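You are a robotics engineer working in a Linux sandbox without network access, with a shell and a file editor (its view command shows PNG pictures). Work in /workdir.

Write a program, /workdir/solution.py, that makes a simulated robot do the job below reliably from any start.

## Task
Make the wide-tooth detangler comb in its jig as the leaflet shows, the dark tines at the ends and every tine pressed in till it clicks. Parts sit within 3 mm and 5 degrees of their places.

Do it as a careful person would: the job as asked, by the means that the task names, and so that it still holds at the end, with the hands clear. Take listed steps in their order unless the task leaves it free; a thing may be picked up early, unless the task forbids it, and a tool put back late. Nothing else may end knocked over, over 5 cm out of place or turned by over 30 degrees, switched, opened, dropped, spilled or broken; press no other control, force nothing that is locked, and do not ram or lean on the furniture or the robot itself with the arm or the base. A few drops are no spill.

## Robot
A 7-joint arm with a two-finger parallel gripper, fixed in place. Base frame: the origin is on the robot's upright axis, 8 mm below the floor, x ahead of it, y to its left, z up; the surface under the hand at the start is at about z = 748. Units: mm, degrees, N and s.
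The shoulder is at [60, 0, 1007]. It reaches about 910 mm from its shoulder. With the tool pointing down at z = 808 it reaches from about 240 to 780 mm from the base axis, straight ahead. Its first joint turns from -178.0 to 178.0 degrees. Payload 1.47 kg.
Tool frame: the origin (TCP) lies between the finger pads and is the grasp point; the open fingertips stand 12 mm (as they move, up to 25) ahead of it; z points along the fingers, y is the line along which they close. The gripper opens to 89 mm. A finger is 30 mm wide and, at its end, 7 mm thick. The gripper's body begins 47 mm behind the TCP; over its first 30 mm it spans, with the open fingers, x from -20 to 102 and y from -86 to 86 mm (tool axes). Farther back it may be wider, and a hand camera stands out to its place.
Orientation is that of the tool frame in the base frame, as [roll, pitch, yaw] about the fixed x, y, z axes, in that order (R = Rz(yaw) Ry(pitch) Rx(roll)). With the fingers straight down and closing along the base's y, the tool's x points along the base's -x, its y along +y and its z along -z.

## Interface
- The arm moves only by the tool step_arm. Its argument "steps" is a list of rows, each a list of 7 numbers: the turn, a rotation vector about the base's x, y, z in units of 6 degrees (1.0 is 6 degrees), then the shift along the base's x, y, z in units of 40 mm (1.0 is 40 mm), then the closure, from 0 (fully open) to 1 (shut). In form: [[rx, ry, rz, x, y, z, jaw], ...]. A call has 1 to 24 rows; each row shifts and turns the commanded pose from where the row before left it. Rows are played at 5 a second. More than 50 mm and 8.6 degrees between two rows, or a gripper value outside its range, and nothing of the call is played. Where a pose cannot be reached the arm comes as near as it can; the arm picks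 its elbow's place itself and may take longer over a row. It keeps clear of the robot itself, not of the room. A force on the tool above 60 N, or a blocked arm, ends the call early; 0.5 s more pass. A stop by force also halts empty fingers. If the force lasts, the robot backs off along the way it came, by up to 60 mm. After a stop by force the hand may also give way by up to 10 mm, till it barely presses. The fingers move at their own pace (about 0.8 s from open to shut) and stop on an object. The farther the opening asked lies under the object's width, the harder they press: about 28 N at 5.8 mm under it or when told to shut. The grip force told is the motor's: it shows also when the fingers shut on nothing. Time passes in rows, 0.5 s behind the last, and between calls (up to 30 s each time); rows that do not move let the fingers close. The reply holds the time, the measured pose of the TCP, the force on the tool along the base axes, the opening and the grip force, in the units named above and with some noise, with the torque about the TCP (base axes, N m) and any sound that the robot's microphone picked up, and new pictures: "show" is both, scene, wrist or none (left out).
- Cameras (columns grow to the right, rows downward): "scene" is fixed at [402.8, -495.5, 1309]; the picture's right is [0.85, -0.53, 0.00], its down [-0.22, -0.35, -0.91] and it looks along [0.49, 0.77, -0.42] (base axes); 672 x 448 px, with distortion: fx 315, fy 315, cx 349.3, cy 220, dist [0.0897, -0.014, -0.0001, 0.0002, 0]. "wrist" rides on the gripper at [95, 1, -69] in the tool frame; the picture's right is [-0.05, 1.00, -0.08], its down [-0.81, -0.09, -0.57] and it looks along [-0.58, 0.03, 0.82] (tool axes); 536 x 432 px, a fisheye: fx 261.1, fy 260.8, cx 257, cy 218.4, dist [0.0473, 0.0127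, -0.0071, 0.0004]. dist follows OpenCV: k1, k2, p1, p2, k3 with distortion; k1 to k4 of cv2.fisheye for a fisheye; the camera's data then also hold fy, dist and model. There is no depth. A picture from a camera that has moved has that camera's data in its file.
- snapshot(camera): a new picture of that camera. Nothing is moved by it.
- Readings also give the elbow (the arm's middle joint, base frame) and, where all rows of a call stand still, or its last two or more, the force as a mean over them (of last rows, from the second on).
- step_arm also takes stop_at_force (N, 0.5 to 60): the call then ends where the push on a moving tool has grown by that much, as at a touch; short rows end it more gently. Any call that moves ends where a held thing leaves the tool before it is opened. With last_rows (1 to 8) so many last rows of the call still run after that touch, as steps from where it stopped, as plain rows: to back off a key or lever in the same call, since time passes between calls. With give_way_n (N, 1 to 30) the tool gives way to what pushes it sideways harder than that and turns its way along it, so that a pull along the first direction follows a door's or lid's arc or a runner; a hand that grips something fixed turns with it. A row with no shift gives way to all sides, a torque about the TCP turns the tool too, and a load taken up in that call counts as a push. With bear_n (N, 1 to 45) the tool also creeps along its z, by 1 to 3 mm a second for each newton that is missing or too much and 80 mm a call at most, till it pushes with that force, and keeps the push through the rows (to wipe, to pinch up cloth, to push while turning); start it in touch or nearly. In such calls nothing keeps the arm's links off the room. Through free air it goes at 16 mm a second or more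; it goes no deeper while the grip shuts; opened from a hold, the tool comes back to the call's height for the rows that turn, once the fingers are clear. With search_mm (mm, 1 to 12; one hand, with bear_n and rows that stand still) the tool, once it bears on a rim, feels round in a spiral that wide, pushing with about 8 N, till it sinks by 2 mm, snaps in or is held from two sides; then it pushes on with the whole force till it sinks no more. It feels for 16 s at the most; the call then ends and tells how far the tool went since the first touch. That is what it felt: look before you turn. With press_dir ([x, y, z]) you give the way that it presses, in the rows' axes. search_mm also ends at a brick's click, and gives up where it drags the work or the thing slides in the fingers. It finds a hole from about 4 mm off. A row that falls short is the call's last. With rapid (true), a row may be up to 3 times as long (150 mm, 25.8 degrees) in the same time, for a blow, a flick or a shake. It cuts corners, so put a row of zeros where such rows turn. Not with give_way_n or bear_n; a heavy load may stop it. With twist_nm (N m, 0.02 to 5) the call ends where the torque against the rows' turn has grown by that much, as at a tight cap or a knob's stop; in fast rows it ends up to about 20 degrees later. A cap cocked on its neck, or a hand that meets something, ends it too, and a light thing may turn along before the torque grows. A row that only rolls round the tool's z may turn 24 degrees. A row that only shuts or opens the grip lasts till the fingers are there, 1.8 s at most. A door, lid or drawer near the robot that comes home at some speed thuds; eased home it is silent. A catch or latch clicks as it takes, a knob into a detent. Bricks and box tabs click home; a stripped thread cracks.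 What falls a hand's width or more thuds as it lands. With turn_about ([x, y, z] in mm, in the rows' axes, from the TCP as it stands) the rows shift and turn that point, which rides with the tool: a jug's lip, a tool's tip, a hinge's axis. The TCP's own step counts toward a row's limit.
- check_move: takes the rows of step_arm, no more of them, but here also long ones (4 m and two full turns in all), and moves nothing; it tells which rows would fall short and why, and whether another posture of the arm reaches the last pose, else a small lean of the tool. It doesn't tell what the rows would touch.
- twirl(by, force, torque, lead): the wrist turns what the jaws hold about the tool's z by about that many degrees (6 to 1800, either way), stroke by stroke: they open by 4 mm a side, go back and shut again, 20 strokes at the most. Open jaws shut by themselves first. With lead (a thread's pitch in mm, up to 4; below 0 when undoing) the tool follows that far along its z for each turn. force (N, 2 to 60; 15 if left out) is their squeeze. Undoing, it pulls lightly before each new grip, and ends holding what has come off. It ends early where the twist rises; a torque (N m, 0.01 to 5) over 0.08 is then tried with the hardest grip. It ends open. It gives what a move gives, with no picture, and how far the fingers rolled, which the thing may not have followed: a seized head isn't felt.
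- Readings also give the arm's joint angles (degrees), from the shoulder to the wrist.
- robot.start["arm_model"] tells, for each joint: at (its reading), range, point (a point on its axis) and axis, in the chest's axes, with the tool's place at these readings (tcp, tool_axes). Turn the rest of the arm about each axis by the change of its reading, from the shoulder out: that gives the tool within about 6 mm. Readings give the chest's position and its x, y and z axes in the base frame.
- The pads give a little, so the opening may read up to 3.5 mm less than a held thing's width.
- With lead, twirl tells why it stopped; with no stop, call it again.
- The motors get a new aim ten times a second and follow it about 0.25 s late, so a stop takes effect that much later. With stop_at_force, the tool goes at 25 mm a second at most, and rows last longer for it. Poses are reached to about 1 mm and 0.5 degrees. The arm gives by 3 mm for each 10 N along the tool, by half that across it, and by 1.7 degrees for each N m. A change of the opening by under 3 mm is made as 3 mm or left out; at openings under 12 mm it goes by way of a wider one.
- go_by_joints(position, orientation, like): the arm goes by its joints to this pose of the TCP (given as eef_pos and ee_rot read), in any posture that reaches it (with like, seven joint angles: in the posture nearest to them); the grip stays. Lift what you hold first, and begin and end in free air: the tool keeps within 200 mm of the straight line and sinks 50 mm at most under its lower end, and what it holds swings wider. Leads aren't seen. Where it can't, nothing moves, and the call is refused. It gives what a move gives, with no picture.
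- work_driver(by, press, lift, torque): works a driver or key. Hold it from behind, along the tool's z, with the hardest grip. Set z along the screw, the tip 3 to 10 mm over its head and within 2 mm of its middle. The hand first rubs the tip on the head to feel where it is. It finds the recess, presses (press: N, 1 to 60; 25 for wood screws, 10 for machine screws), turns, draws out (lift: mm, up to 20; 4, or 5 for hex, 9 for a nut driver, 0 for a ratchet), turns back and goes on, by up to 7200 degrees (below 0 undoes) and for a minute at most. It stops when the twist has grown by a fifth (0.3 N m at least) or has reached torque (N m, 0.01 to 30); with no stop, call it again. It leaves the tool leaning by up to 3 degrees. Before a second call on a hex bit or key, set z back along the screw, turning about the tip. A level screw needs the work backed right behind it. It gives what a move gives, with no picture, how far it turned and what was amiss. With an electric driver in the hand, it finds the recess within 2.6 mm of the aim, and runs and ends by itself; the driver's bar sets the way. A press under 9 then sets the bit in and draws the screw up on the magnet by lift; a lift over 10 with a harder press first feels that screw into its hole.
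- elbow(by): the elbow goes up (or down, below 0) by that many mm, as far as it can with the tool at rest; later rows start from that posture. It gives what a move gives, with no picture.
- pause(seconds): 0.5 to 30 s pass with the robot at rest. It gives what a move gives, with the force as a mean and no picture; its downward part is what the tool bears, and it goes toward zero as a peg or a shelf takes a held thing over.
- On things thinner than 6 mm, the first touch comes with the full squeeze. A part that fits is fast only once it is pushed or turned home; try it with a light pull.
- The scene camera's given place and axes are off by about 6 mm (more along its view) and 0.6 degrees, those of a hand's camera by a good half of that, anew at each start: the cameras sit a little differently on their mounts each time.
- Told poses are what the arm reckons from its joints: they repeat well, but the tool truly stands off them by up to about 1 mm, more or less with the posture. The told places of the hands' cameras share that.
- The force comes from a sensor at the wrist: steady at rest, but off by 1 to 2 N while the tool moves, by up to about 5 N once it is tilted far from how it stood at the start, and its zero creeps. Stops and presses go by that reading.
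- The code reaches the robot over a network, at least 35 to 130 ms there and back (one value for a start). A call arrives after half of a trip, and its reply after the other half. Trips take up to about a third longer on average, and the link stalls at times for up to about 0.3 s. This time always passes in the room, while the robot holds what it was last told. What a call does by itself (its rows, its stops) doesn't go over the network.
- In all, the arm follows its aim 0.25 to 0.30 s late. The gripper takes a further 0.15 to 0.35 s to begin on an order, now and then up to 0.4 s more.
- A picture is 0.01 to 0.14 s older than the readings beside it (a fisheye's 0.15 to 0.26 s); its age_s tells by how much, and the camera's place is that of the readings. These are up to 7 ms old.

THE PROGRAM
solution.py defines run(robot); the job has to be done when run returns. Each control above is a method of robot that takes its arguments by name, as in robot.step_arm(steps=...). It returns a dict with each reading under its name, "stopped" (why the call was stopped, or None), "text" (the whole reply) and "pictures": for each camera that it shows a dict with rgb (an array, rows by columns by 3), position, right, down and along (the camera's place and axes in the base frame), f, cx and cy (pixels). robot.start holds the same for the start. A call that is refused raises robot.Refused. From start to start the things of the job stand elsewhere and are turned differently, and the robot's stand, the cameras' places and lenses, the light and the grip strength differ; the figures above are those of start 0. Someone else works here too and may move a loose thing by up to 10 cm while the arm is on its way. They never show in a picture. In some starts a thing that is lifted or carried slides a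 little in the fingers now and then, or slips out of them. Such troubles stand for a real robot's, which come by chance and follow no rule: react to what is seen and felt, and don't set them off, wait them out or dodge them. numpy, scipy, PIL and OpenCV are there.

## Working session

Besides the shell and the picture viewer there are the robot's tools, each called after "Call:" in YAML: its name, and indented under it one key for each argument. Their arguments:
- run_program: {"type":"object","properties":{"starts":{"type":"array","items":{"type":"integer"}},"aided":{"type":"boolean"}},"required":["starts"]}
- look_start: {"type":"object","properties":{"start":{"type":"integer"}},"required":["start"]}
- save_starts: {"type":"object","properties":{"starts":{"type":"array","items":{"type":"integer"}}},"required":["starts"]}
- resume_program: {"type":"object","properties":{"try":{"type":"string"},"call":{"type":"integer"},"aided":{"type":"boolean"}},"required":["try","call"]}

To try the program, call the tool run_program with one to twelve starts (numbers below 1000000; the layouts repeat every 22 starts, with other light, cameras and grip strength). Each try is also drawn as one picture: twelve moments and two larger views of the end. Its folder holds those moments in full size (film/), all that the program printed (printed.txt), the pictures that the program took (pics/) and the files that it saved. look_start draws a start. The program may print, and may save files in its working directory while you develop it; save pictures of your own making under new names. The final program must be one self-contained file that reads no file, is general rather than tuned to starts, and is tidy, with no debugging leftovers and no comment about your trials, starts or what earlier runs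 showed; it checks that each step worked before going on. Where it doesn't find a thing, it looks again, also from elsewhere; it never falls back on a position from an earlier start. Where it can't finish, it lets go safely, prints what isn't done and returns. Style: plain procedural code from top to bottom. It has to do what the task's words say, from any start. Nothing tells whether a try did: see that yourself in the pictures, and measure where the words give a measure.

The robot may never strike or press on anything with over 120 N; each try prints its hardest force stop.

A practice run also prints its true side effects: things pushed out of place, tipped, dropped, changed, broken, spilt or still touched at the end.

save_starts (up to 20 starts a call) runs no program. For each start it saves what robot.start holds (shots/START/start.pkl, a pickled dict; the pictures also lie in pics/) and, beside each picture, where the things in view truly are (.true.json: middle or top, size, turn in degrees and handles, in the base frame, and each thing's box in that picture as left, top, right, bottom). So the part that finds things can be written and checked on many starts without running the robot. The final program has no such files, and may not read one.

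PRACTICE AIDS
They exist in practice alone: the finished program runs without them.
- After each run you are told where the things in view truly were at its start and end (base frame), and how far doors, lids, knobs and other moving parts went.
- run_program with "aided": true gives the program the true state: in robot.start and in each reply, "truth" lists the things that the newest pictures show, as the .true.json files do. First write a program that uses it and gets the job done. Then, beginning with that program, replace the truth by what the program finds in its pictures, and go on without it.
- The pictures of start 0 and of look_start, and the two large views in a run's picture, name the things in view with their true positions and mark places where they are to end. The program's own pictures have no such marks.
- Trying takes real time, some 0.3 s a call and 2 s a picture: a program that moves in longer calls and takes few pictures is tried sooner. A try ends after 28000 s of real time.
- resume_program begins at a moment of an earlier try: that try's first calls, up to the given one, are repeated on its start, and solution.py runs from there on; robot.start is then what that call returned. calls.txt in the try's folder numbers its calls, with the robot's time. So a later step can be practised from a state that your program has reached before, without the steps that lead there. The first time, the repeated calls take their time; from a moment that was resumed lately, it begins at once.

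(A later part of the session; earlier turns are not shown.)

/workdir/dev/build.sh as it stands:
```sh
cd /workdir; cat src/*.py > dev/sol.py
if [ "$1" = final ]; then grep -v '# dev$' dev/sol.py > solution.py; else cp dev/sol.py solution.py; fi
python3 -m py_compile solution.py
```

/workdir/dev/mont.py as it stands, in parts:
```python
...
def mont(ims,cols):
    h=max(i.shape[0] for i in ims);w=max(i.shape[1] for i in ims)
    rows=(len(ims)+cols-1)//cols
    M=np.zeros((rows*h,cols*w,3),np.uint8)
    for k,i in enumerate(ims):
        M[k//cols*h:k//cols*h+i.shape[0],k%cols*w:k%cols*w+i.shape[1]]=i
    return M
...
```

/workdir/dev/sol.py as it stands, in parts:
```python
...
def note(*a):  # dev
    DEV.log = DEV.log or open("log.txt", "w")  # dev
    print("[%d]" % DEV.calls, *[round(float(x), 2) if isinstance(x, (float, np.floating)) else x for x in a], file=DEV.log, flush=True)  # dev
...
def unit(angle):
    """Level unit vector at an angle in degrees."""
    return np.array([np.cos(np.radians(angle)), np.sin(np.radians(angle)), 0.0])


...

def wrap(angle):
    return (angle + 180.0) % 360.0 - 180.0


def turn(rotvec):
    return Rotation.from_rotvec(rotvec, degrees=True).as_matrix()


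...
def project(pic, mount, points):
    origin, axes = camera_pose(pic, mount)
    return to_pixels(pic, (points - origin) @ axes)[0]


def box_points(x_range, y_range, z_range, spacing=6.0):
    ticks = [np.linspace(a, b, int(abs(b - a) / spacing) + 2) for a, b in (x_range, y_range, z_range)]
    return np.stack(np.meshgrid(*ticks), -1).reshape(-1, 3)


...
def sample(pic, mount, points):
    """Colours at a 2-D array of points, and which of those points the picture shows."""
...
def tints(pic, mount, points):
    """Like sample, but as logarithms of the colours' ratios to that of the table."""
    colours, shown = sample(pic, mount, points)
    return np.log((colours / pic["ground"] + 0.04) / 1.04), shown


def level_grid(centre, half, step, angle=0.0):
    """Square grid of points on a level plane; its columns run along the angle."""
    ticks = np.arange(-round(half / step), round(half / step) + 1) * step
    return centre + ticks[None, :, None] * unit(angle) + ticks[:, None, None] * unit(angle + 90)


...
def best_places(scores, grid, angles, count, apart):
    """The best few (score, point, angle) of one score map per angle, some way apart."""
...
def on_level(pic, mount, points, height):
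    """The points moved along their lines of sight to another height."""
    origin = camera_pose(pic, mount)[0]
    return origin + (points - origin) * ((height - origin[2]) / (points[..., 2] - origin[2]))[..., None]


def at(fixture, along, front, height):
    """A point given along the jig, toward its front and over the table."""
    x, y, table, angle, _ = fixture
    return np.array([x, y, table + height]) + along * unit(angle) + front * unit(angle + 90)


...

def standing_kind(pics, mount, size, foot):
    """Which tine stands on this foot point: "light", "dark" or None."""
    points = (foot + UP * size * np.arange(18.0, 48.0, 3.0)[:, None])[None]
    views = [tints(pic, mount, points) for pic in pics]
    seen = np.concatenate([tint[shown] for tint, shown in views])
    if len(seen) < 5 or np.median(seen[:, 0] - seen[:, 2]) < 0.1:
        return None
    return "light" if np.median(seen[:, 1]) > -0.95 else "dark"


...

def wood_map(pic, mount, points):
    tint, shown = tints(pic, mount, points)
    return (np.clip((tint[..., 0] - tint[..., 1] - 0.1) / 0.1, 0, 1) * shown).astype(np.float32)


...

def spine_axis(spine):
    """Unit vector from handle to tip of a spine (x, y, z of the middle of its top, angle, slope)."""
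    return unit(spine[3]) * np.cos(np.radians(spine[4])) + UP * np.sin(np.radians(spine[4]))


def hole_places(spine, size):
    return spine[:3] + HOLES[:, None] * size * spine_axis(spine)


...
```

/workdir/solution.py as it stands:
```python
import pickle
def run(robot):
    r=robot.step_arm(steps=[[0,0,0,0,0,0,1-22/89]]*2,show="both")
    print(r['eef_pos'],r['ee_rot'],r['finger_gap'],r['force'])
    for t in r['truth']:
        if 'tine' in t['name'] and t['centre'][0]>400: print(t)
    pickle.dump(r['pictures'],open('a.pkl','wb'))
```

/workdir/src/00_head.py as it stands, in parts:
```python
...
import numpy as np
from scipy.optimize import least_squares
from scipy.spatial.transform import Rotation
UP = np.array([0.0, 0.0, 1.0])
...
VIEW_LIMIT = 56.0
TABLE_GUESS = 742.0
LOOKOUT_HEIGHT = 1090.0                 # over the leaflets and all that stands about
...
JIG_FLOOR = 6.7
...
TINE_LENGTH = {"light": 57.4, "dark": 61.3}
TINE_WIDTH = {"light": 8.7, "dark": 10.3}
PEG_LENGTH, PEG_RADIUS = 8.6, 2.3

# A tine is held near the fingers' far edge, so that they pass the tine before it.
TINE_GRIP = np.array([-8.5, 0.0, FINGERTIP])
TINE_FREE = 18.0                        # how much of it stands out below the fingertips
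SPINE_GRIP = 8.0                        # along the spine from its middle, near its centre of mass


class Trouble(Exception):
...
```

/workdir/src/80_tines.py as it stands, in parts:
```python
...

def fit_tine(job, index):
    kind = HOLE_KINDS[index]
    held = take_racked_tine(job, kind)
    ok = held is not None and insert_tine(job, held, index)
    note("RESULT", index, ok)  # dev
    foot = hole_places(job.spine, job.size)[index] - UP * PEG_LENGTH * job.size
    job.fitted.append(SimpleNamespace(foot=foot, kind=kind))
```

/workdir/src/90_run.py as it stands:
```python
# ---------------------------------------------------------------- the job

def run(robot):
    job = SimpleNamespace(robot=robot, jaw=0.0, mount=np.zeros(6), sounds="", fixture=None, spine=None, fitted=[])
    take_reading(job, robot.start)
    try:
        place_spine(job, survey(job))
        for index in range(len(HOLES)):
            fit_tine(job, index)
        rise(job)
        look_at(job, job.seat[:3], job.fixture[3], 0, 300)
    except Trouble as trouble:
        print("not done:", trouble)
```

View /tmp/a.png

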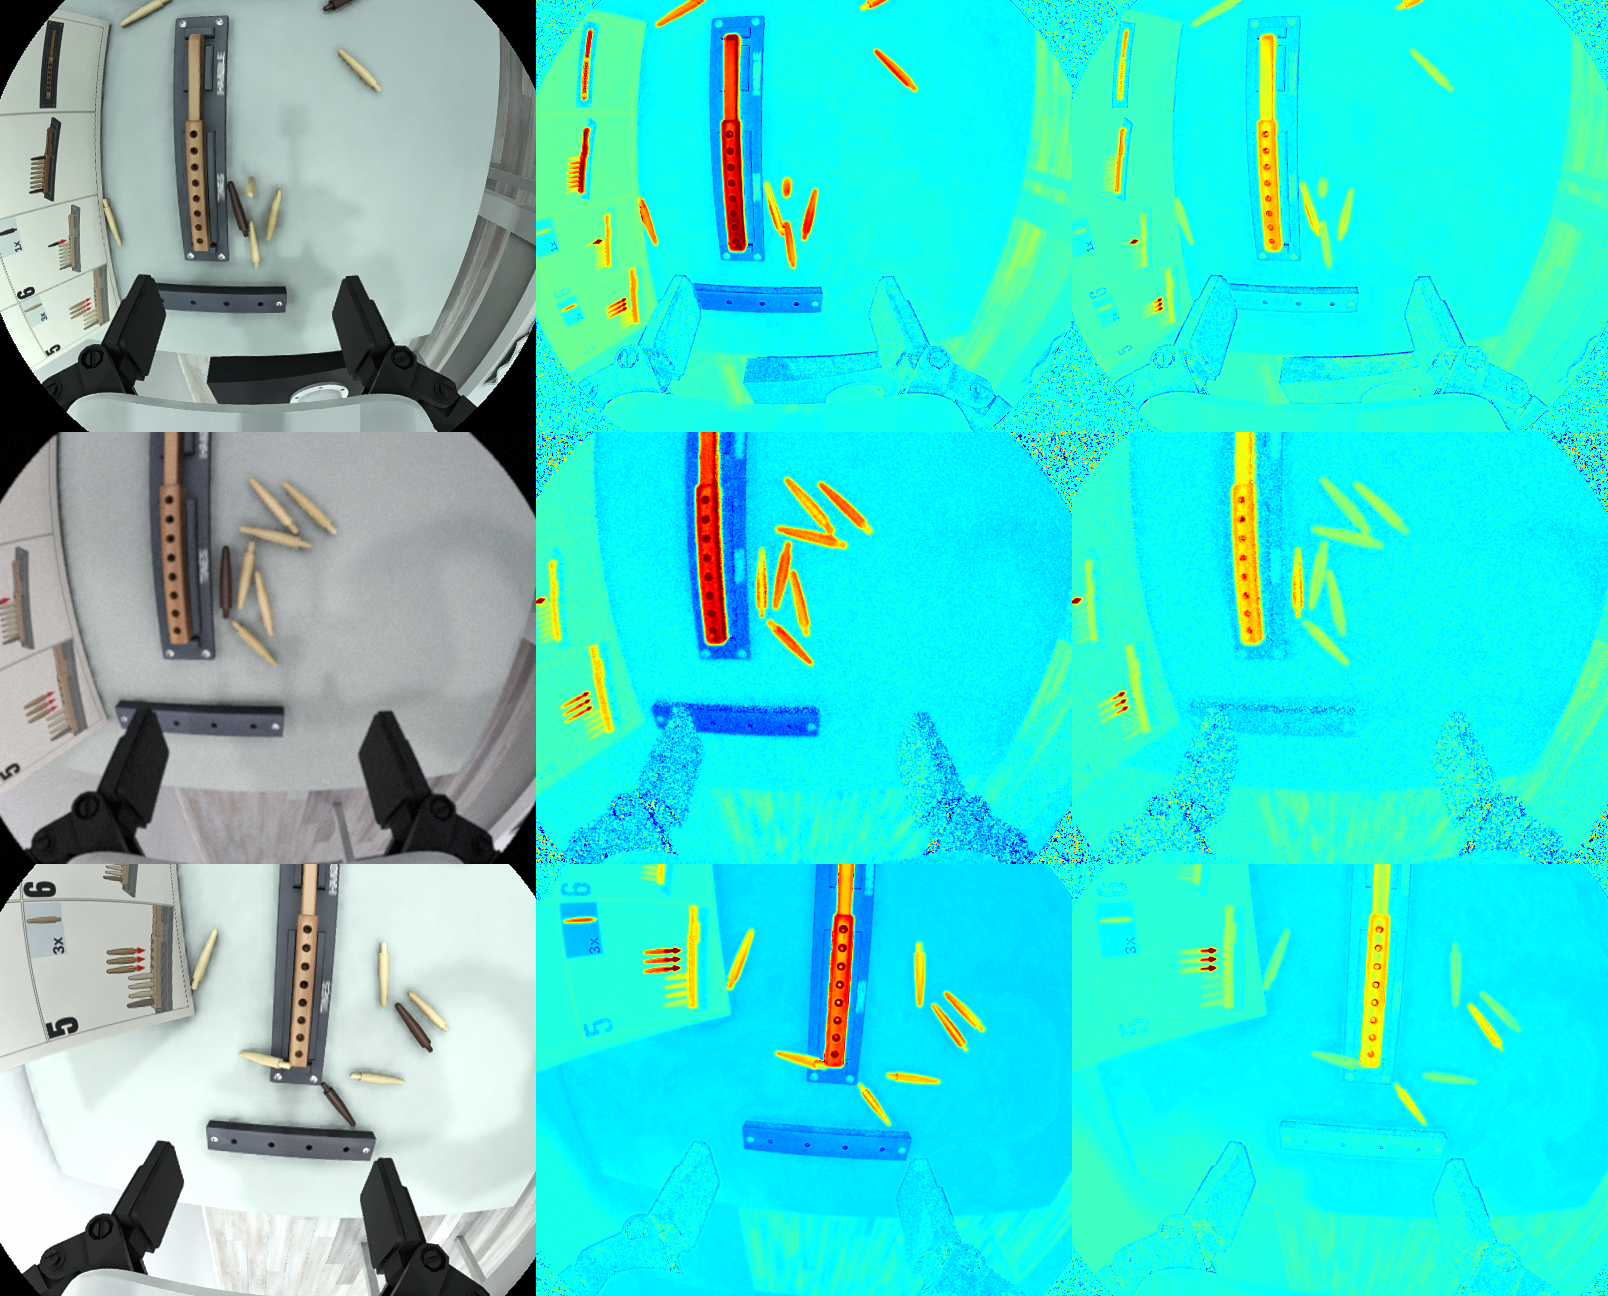

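```bash
cd /workdir && cat > src/27_loose.py <<'E'
def tine_outline(pic, mount, size, tine):
    """The outlines of a tine's peg and body, in pixels."""
    length, radius = TINE_LENGTH[tine.kind], TINE_WIDTH[tine.kind] / 2
    heights = np.array([0, PEG_LENGTH, PEG_LENGTH, 0.6 * length, length - 1.5, length]) * size
    radii = np.array([PEG_RADIUS, PEG_RADIUS, radius, radius, 2.1, 0.8]) * size
    first = np.cross(tine.axis, [0.6, 0.1, -0.8])
    first /= np.linalg.norm(first)
    angles = np.linspace(0, 2 * np.pi, 16, endpoint=False)[:, None]
    ring = np.cos(angles) * first + np.sin(angles) * np.cross(tine.axis, first)
    pixels = project(pic, mount, tine.foot + heights[:, None, None] * tine.axis + radii[:, None, None] * ring)
    return pixels[:2].reshape(-1, 2), pixels[2:].reshape(-1, 2)


def stray_warmth(job, pic):
    """How wood-coloured each pixel is, and a mask of the pixels that no known part of the comb covers."""
    tint = np.log(cv2.GaussianBlur(pic["rgb"].astype(np.float32), (0, 0), 0.6) / pic["ground"] + 0.04)
    outlines = [part for tine in job.racked + job.fitted for part in tine_outline(pic, job.mount, job.size, tine)]
    for along, half_along, half_front, top in SPINE_BLOCKS * job.size:
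        corners = box_points((along - half_along, along + half_along), (-half_front, half_front), (JIG_FLOOR, top))
        outlines.append(project(pic, job.mount, job.fixture[:3] + corners @ turn(-UP * job.fixture[3])))
    free = pic["clear"].copy()
    for outline in outlines:
        cv2.fillConvexPoly(free, cv2.convexHull(outline.round().astype(np.int32)), 0)
    return (tint[..., 0] - tint[..., 2]).astype(np.float32), cv2.erode(free, np.ones((5, 5)))


def warm_patches(job, pic, warmth, free):
    """Tine-sized patches of wood colour on the table: (point, warmth) of each."""
    step = 1.5
    grid = level_grid(at(job.fixture, 0, 0, 5), 420, step, job.fixture[3])
    level, shown = sample(dict(pic, rgb=warmth, clear=free), job.mount, grid)
    warm = cv2.GaussianBlur(level * shown, (0, 0), 1.0) > 0.15
    count, labels, stats, _ = cv2.connectedComponentsWithStats(warm.astype(np.uint8))
    patches = [labels == k for k in range(1, count) if 50 < stats[k, cv2.CC_STAT_AREA] * step**2 < 2500]
    return [(grid[patch].mean(0), np.percentile(level[patch], 70)) for patch in patches]


def tine_at(pose, size, kind):
    """The tine with its middle at pose[:3] and the angle and slope of its axis in pose[3:]."""
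    axis = axis_of(pose)
    return SimpleNamespace(foot=pose[:3] - axis * TINE_LENGTH[kind] * size / 2, axis=axis, kind=kind)


def overlap(views, mount, size, tine, grown=0):
    """Sum of the pictures' weights within a tine's outline, and the outline's area, both in square mm."""
    total = np.zeros(2)
    for pic, weights in views:
        parts = [((part + 0.5) * ZOOM - 0.5).round().astype(np.int32) for part in tine_outline(pic, mount, size, tine)]
        corner = np.maximum(np.vstack(parts).min(0) - grown, 0)
        right, bottom = np.maximum(np.vstack(parts).max(0) + grown + 1, 0)
        window = weights[corner[1]:bottom, corner[0]:right]
        if window.size:
            inside = np.zeros(window.shape, np.uint8)
            for part in parts:
                cv2.fillConvexPoly(inside, cv2.convexHull(part - corner), 1)
            inside = cv2.dilate(inside, np.ones((2 * grown + 1,) * 2))
            cell = (np.linalg.norm(tine.foot + 30 * tine.axis - pic["position"]) / pic["f"] / ZOOM)**2
            total += np.array([cv2.mean(window, inside)[0], 1]) * cv2.countNonZero(inside) * cell
    return total


def fit_tine(job, pics, maps, point, level, kind):
    """The tine, lying, leaning or standing, that a patch at the point in the first picture is; None if it isn't one."""
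    views = [(pic, cv2.resize(np.clip(2 * warmth / level - 1, -1, 1) * free, None, fx=ZOOM, fy=ZOOM))
             for pic, (warmth, free) in zip(pics, maps)]

    def misfit(pose):
        return -overlap(views, job.mount, job.size, tine_at(pose, job.size, kind))[0]

    def refined(pose, scale):
        simplex = pose + scale * np.vstack([np.zeros(5), np.diag([1, 1, 1, 2, 3])])
        return minimize(misfit, pose, method="Nelder-Mead",
                        options=dict(initial_simplex=simplex, xatol=0.15, fatol=1, maxfev=250)).x

    slopes = ((0, 5), (0, 17), (-25, 15), (25, 15), (60, 27), (85, 30))
    poses = [refined(min((np.array([*on_level(pics[0], job.mount, point, job.fixture[2] + height), angle, slope])
                          for angle in range(0, 360, 12)), key=misfit), 5) for slope, height in slopes]
    pose = min(poses, key=misfit)
    ways = [refined(refined(way, 2), 0.7) for way in (pose, pose * [1, 1, 1, 1, -1] + [0, 0, 0, 180, 0])]
    tine = tine_at(min(ways, key=misfit), job.size, kind)
    inner, outer = (overlap(views, job.mount, job.size, tine, grown) for grown in (0, 4 * ZOOM))
    contrast = inner[0] / (inner[1] + 1) - (outer[0] - inner[0]) / (outer[1] - inner[1] + 1)
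    note("fit tine", kind, (min(ways, key=misfit)[:3] - job.fixture[:3]) @ turn(UP * job.fixture[3]), min(ways, key=misfit)[3:] - [job.fixture[3], 0], "contrast", contrast, "ways", np.round(sorted(map(misfit, ways))), "level", level)  # dev
    return tine if contrast > 0.9 and tine_kind(pics, job.mount, job.size, tine.foot, tine.axis) == kind else None


E
python3 - <<'E'
import re
def sub(p,a,b,n=1):
    s=open(p).read(); assert a in s,(p,a); open(p,'w').write(s.replace(a,b))
import glob
for p in glob.glob('src/*.py'):
    s=open(p).read(); open(p,'w').write(s.replace('spine_axis(','axis_of(').replace('standing_kind(','tine_kind('))
sub('src/24_parts.py','''def axis_of(spine):
    """Unit vector from handle to tip of a spine (x, y, z of the middle of its top, angle, slope)."""
    return unit(spine[3]) * np.cos(np.radians(spine[4])) + UP * np.sin(np.radians(spine[4]))


def hole_places(spine, size):
''','''def hole_places(spine, size):
    """The holes of a spine, given as x, y, z of the middle of its top and the angle and slope toward its tip."""
''')
sub('src/10_camera.py','''def wrap(''','''def axis_of(pose):
    """Unit vector along a part given as (x, y, z, angle, slope)."""
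    return unit(pose[3]) * np.cos(np.radians(pose[4])) + UP * np.sin(np.radians(pose[4]))


def wrap(''')
sub('src/24_parts.py','''def tine_kind(pics, mount, size, foot):
    """Which tine stands on this foot point: "light", "dark" or None."""
    points = (foot + UP * size''','''def tine_kind(pics, mount, size, foot, axis=UP):
    """Which tine has its foot at this point: "light", "dark" or None."""
    points = (foot + axis * size''')
sub('src/24_parts.py','''def wood_map(''','''def leaflet_edge(pics, mount, fixture):
    """Middle and angle of the edge on which the cream-coloured leaflet stands behind the jig."""
    step = 2.0
    grid = level_grid(at(fixture, 0, -130, 0), 460, step, fixture[3])
    views = [tints(pic, mount, grid) for pic in pics]
    seen = sum(shown.astype(float) for _, shown in views)
    cream = sum(np.clip(tint[..., 0] - tint[..., 2], -0.03, 0.12) * shown for tint, shown in views) / (seen + 0.5)
    plausible = (abs((grid - fixture[:3]) @ unit(fixture[3] + 90) + 135) < 60) & (seen > 0)
    near = level_grid(np.zeros(3), LEAFLET_WIDTH / 2, step)
    angles, scores = np.arange(-20.0, 20.1, 0.5), []
    for angle in angles:
        front = near @ unit(angle + 90)
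        kernel = -front * np.exp(-front**2 / 32) * (abs(near @ unit(angle)) < LEAFLET_WIDTH / 2)
        scores.append(cv2.filter2D(cream, -1, kernel / abs(kernel).sum()) * plausible)
    note("leaflet score", np.max(scores) * 100)  # dev
    return best_places(scores, grid, angles + fixture[3], 1, 0)[0][1:]


def wood_map(''')
sub('src/00_head.py','import least_squares','import least_squares, minimize')
sub('src/00_head.py','TABLE_GUESS','ZOOM = 3                                # outlines are drawn this much finer than pixels\nTABLE_GUESS')
sub('src/00_head.py','''PEG_LENGTH, PEG_RADIUS = 8.6, 2.3
''','''PEG_LENGTH, PEG_RADIUS = 8.6, 2.3
LEAFLET_WIDTH, LEAFLET_LEAN = 404.0, 35.0

# Blocks on the jig's middle line: middle along it, half length, half width, top.
JIG_BLOCKS = np.array([[0, 124, 24, JIG_FLOOR], [41.5, 55.5, 15, 11.2], [-72, 21, 13, 11.2],
                       [106.5, 4.5, 13, 15.2], [-106.5, 4.5, 13, 15.2]])
SPINE_BLOCKS = np.array([[38, 62.5, 7.6, 26.8], [-62, 38.5, 5, 28.5]])
''')
E
sh dev/build.sh; cat > dev/t_loose.py <<'E'
import sys,glob,time; sys.path.insert(0,'dev')
import sol
from sol import *
from mont import mont
sol.note=lambda *a: print('   ',*[round(float(x),2) if isinstance(x,(float,np.floating)) else x for x in a])
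ims=[]
for r in ('012_start1','015_start5','014_start3','013_start9'):
    fs=sorted(glob.glob(f'runs/{r}/p*.pkl'))
    P=[pickle.load(open(f,'rb')) for f in fs]
    job=SimpleNamespace(**P[0][1]); job.racked=[]
    T={}
    for p,_ in P[:3]:
        for t in p['truth']:
            if 'tine' in t['name']: T[tuple(t['centre'])]=t
    for i,(c,t) in enumerate(T.items()):
        if c[2]<700 or (r[-1]=='3' and i>2): continue
        pics=[p for p,_ in P[3+3*i:6+3*i]]; kind='dark' if 'end' in t['name'] else 'light'
        t0=time.time()
        maps=[stray_warmth(job,p) for p in pics]
        W=warm_patches(job,pics[0],*maps[0])
        pt,lv=min(W,key=lambda w:np.linalg.norm(w[0]-c))
        if np.linalg.norm((pt-c)[:2])>12: pt=np.r_[np.array(c[:2])+[3,-2],pt[2]]
        tine=fit_tine(job,pics,maps,pt,lv,kind)
        if tine is None: print(r,i,'NONE'); continue
        mid=tine.foot+tine.axis*TINE_LENGTH[kind]*job.size/2
        print(r,i,len(W),mid-c,t['tilt'],round(np.degrees(np.arccos(tine.axis[2]))),round(time.time()-t0,1))
        uv=project(pics[0],job.mount,mid).round().astype(int)-45
        im=cv2.resize(np.pad(pics[0]['rgb'],((50,50),(50,50),(0,0)))[uv[1]+50:uv[1]+140,uv[0]+50:uv[0]+140],None,fx=2.4,fy=2.4,interpolation=cv2.INTER_CUBIC)
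        f=(project(pics[0],job.mount,tine.foot-4*tine.axis)-uv+0.5)*2.4
        cv2.circle(im,tuple(f.round().astype(int).tolist()),3,(255,0,0),-1); ims.append(im)
cv2.imwrite('/tmp/a.png',mont(ims,7)[...,::-1])
E
python3 dev/t_loose.py | sed 's/  */ /g; s/fit tine//' | paste - - | cut -c1-190
```

```text
Traceback (most recent call last):
  File "/workdir/dev/t_loose.py", line 23, in <module>
    tine=fit_tine(job,pics,maps,pt,lv,kind)
TypeError: fit_tine() takes 2 positional arguments but 6 were given
```

View /tmp/a.png

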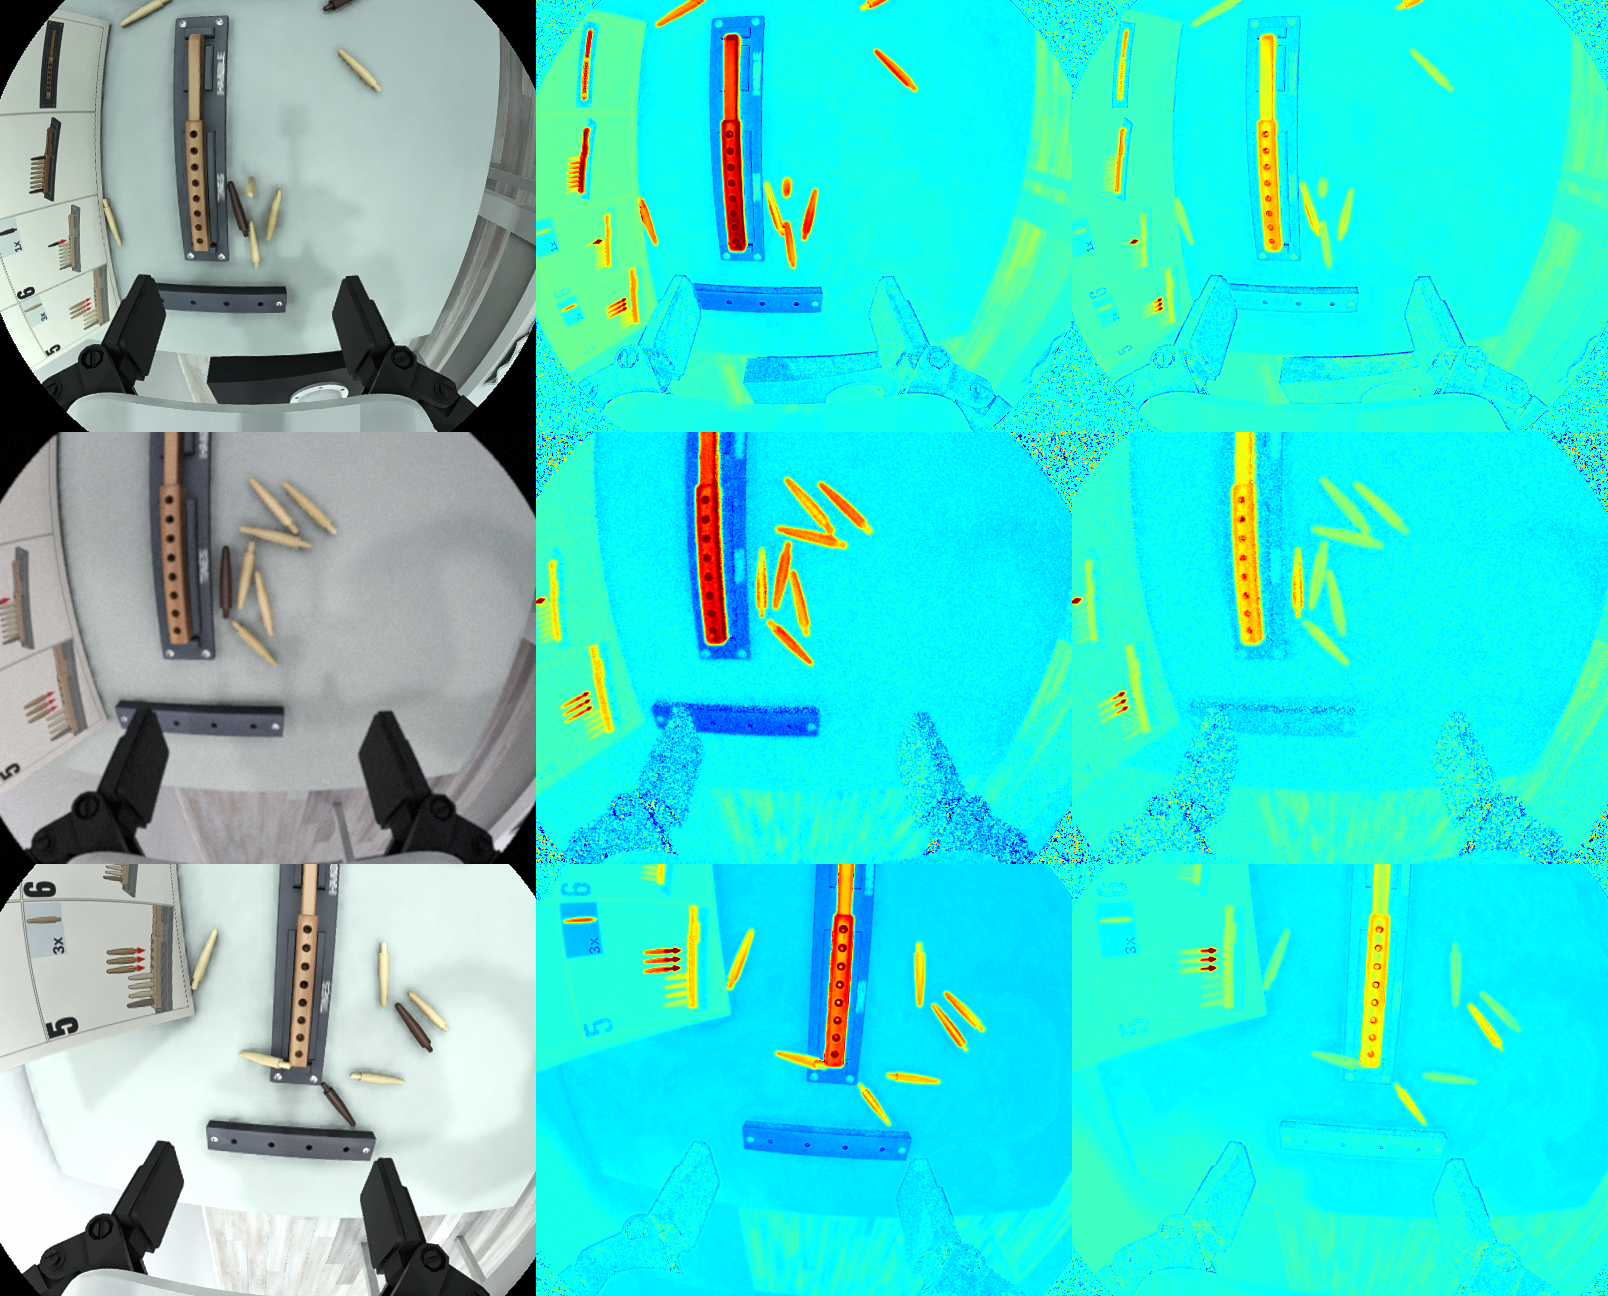

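```bash
cd /workdir && sed -i 's/def fit_tine(job, index)/def place_tine(job, index)/' src/80_tines.py && sed -i 's/fit_tine(job, index)/place_tine(job, index)/' src/90_run.py && sh dev/build.sh && python3 dev/t_loose.py | sed 's/  */ /g; s/fit tine//' | paste - - | cut -c1-190
```

```text
  dark [-175.25 155.22 3.74] [126.83 0.37] contrast 1.5 ways [-1246. -1143.] level 0.27	012_start1 0 NONE
  light [116.04 58.46 4.47] [-172. 0.85] contrast 1.41 ways [-1419. -1415.] level 0.35	012_start1 1 6 [0.98 0.58 0.63] 90 89 0.7
  light [92.92 49.28 2.61] [385.81 1.43] contrast 0.99 ways [-1085. -803.] level 0.37	012_start1 2 12 [-54.88 13.53 -28.23] 0 89 0.8
  light [-90.34 169.39 3.82] [-127.32 0.24] contrast 1.56 ways [-1297. -1248.] level 0.41	012_start1 3 6 [ 0.38 -0.36 -0.02] 90 90 0.7
  light [76.99 81.03 1.56] [169.71 -1.08] contrast 1.57 ways [-1373. -1326.] level 0.37	012_start1 4 6 [ 0.6 -0.09 -2.27] 90 91 0.6
  light [ 90.58 -126.28 -4.66] [ 7.39 -5.4 ] contrast 1.44 ways [-1381. -1317.] level 0.33	012_start1 5 9 [ 1.29 3.15 -8.49] 90 95 0.7
  light [-154.74 -66.25 3.82] [-66.58 -1.51] contrast 1.39 ways [-950. -908.] level 0.41	012_start1 6 11 [ 0.18 0.36 -0.01] 90 92 0.7
  dark [93.15 49.47 5.28] [-155.61 3.4 ] contrast 0.99 ways [-1128. -1116.] level 0.4	012_start1 7 NONE
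  dark [150.59 43.95 -13.88] [44.36 23.58] contrast 1.28 ways [-759. -681.] level 0.33	015_start5 0 NONE
  light [118.08 84.87 2.85] [86.57 0.15] contrast 1.59 ways [-1208. -1168.] level 0.3	015_start5 1 7 [-0.09 1.41 -2.11] 90 90 0.6
  light [-124.1 124.99 3.11] [66.59 0.54] contrast 1.5 ways [-1046. -1006.] level 0.39	015_start5 2 7 [ 0.53 0.63 -1.86] 90 89 0.6
  light [ 44.72 125.17 3.59] [ 57.67 179.97] contrast 1.59 ways [-1172. -1129.] level 0.33	015_start5 3 8 [ 1.13 0.27 -1.37] 90 90 0.7
  light [16.79 73.87 3.15] [7.16 1.69] contrast 1.52 ways [-1096. -1051.] level 0.33	015_start5 4 9 [ 1.03 0.91 -1.81] 90 88 0.6
  light [102.06 -32.91 13.8 ] [269.71 -29.93] contrast 1.39 ways [-838. -786.] level 0.31	015_start5 5 10 [ 0.34 1.83 -3.17] 122 120 0.7
  light [ 11.49 -92.99 3.21] [157.16 1.47] contrast 1.65 ways [-1300. -1245.] level 0.25	015_start5 6 13 [ 1.69 1.32 -1.76] 90 89 0.8
  dark [ 61.71 111.94 4.59] [228.22 0.98] contrast 1.46 ways [-971. -893.] level 0.35	015_start5 7 NONE
  dark [130.32 7.86 2.97] [269.28 -1.73] contrast 1.45 ways [-866. -797.] level 0.24	014_start3 0 NONE
  light [200.25 60.02 26.67] [ 25.88 -90.21] contrast 1.5 ways [-270. -264.] level 0.31	014_start3 1 5 [ 0.13 -0.42 -7.5 ] 0 180 0.7
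  light [218.76 138.95 2.7 ] [251.72 1.02] contrast 1.5 ways [-939. -909.] level 0.34	014_start3 2 4 [-0.56 -1.01 -1.47] 90 89 0.6
  light [-8.84 77.05 3.32] [221.03 -0.25] contrast 1.3 ways [-995. -959.] level 0.38	013_start9 1 8 [0.06 0.67 0.3 ] 90 90 0.7
  light [51.13 55.02 3.42] [-11.01 0.99] contrast 1.48 ways [-1342. -1306.] level 0.37	013_start9 2 6 [0.1 0.36 0.4 ] 90 89 0.7
  light [112.23 62.16 -5.31] [43.56 3.15] contrast 1.52 ways [-1198. -1159.] level 0.37	013_start9 3 6 [ 1.38 0.53 -8.32] 90 87 0.7
  light [ -9.16 105.35 3.96] [228.72 0.53] contrast 1.52 ways [-1069. -1037.] level 0.4	013_start9 4 5 [-0.13 -0.49 0.95] 90 89 0.7
  light [16.58 78.5 4.73] [258.02 1.49] contrast 1.44 ways [-1223. -1183.] level 0.35	013_start9 5 6 [ 0.05 -0.36 1.72] 90 89 0.7
  light [73.57 70.41 1.26] [193.16 3.44] contrast 1.34 ways [-1117. -1080.] level 0.36	013_start9 6 8 [ 0.15 -0.9 -1.75] 90 87 0.7
  dark [57.48 37.82 1.7 ] [178.26 12.68] contrast 1.28 ways [-702. -632.] level 0.32	013_start9 7 NONE
```

```bash
cd /workdir && cat > dev/v6.py <<'E'
import sys,glob,time; sys.path.insert(0,'dev')
from sol import *
from mont import mont
ims=[]
for r,i in (('012_start1',0),('012_start1',2),('015_start5',0),('013_start9',3),('013_start9',7)):
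    P=[pickle.load(open(f,'rb')) for f in sorted(glob.glob(f'runs/{r}/p*.pkl'))]
    job=SimpleNamespace(**P[0][1]); job.racked=[]
    T={tuple(t['centre']):t for p,_ in P[:3] for t in p['truth'] if 'tine' in t['name']}
    c=np.array(list(T)[i])
    for p,_ in P[3+3*i:6+3*i]:
        w,free=stray_warmth(job,p)
        uv=project(p,job.mount,c).round().astype(int)
        print(r,i,((p['position']-c)@turn(UP*job.fixture[3])).round(),tints(p,job.mount,c[None,None])[0].ravel(),p['ground'])
        for im in (p['rgb'],(cv2.applyColorMap(np.clip(w*300+80,0,255).astype(np.uint8),cv2.COLORMAP_JET)[...,::-1]*free[...,None])):
            ims.append(cv2.resize(np.pad(im,((45,45),(45,45),(0,0)))[uv[1]:uv[1]+90,uv[0]:uv[0]+90],None,fx=2.4,fy=2.4,interpolation=cv2.INTER_CUBIC))
cv2.imwrite('/tmp/b.png',mont(ims,6)[...,::-1])
E
python3 dev/v6.py
```

```text
012_start1 0 [-61.   3. 233.] [-0.61 -0.74 -0.74] [151. 170. 167.]
012_start1 0 [ 40.  54. 232.] [-0.69 -0.89 -0.94] [159. 179. 176.]
012_start1 0 [ 40. -46. 233.] [-0.82 -1.04 -1.06] [161. 181. 178.]
012_start1 2 [-60.   4. 232.] [-0.07 -0.2  -0.45] [172. 193. 187.]
012_start1 2 [ 39.  53. 232.] [-0.22 -0.39 -0.73] [173. 194. 189.]
012_start1 2 [ 40. -47. 232.] [-0.15 -0.33 -0.66] [161. 178. 172.]
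015_start5 0 [-60.   2. 230.] [-0.8  -1.07 -1.13] [184. 198. 192.]
015_start5 0 [ 27.  64. 229.] [-0.74 -0.93 -1.  ] [202. 216. 212.]
015_start5 0 [-17.  18. 229.] [-0.73 -0.94 -1.  ] [204. 220. 214.]
013_start9 3 [-56.  -2. 226.] [ 0.22  0.08 -0.15] [176. 179. 179.]
013_start9 3 [ 34.  59. 226.] [ 0.15  0.01 -0.22] [170. 174. 174.]
013_start9 3 [-10.  16. 226.] [ 0.14  0.02 -0.24] [172. 175. 175.]
013_start9 7 [-55.  -1. 226.] [-0.51 -0.7  -0.69] [159. 161. 161.]
013_start9 7 [ 44.  49. 226.] [-0.67 -0.89 -0.91] [168. 171. 171.]
013_start9 7 [  4.   7. 225.] [-0.61 -0.82 -0.83] [152. 155. 155.]
```

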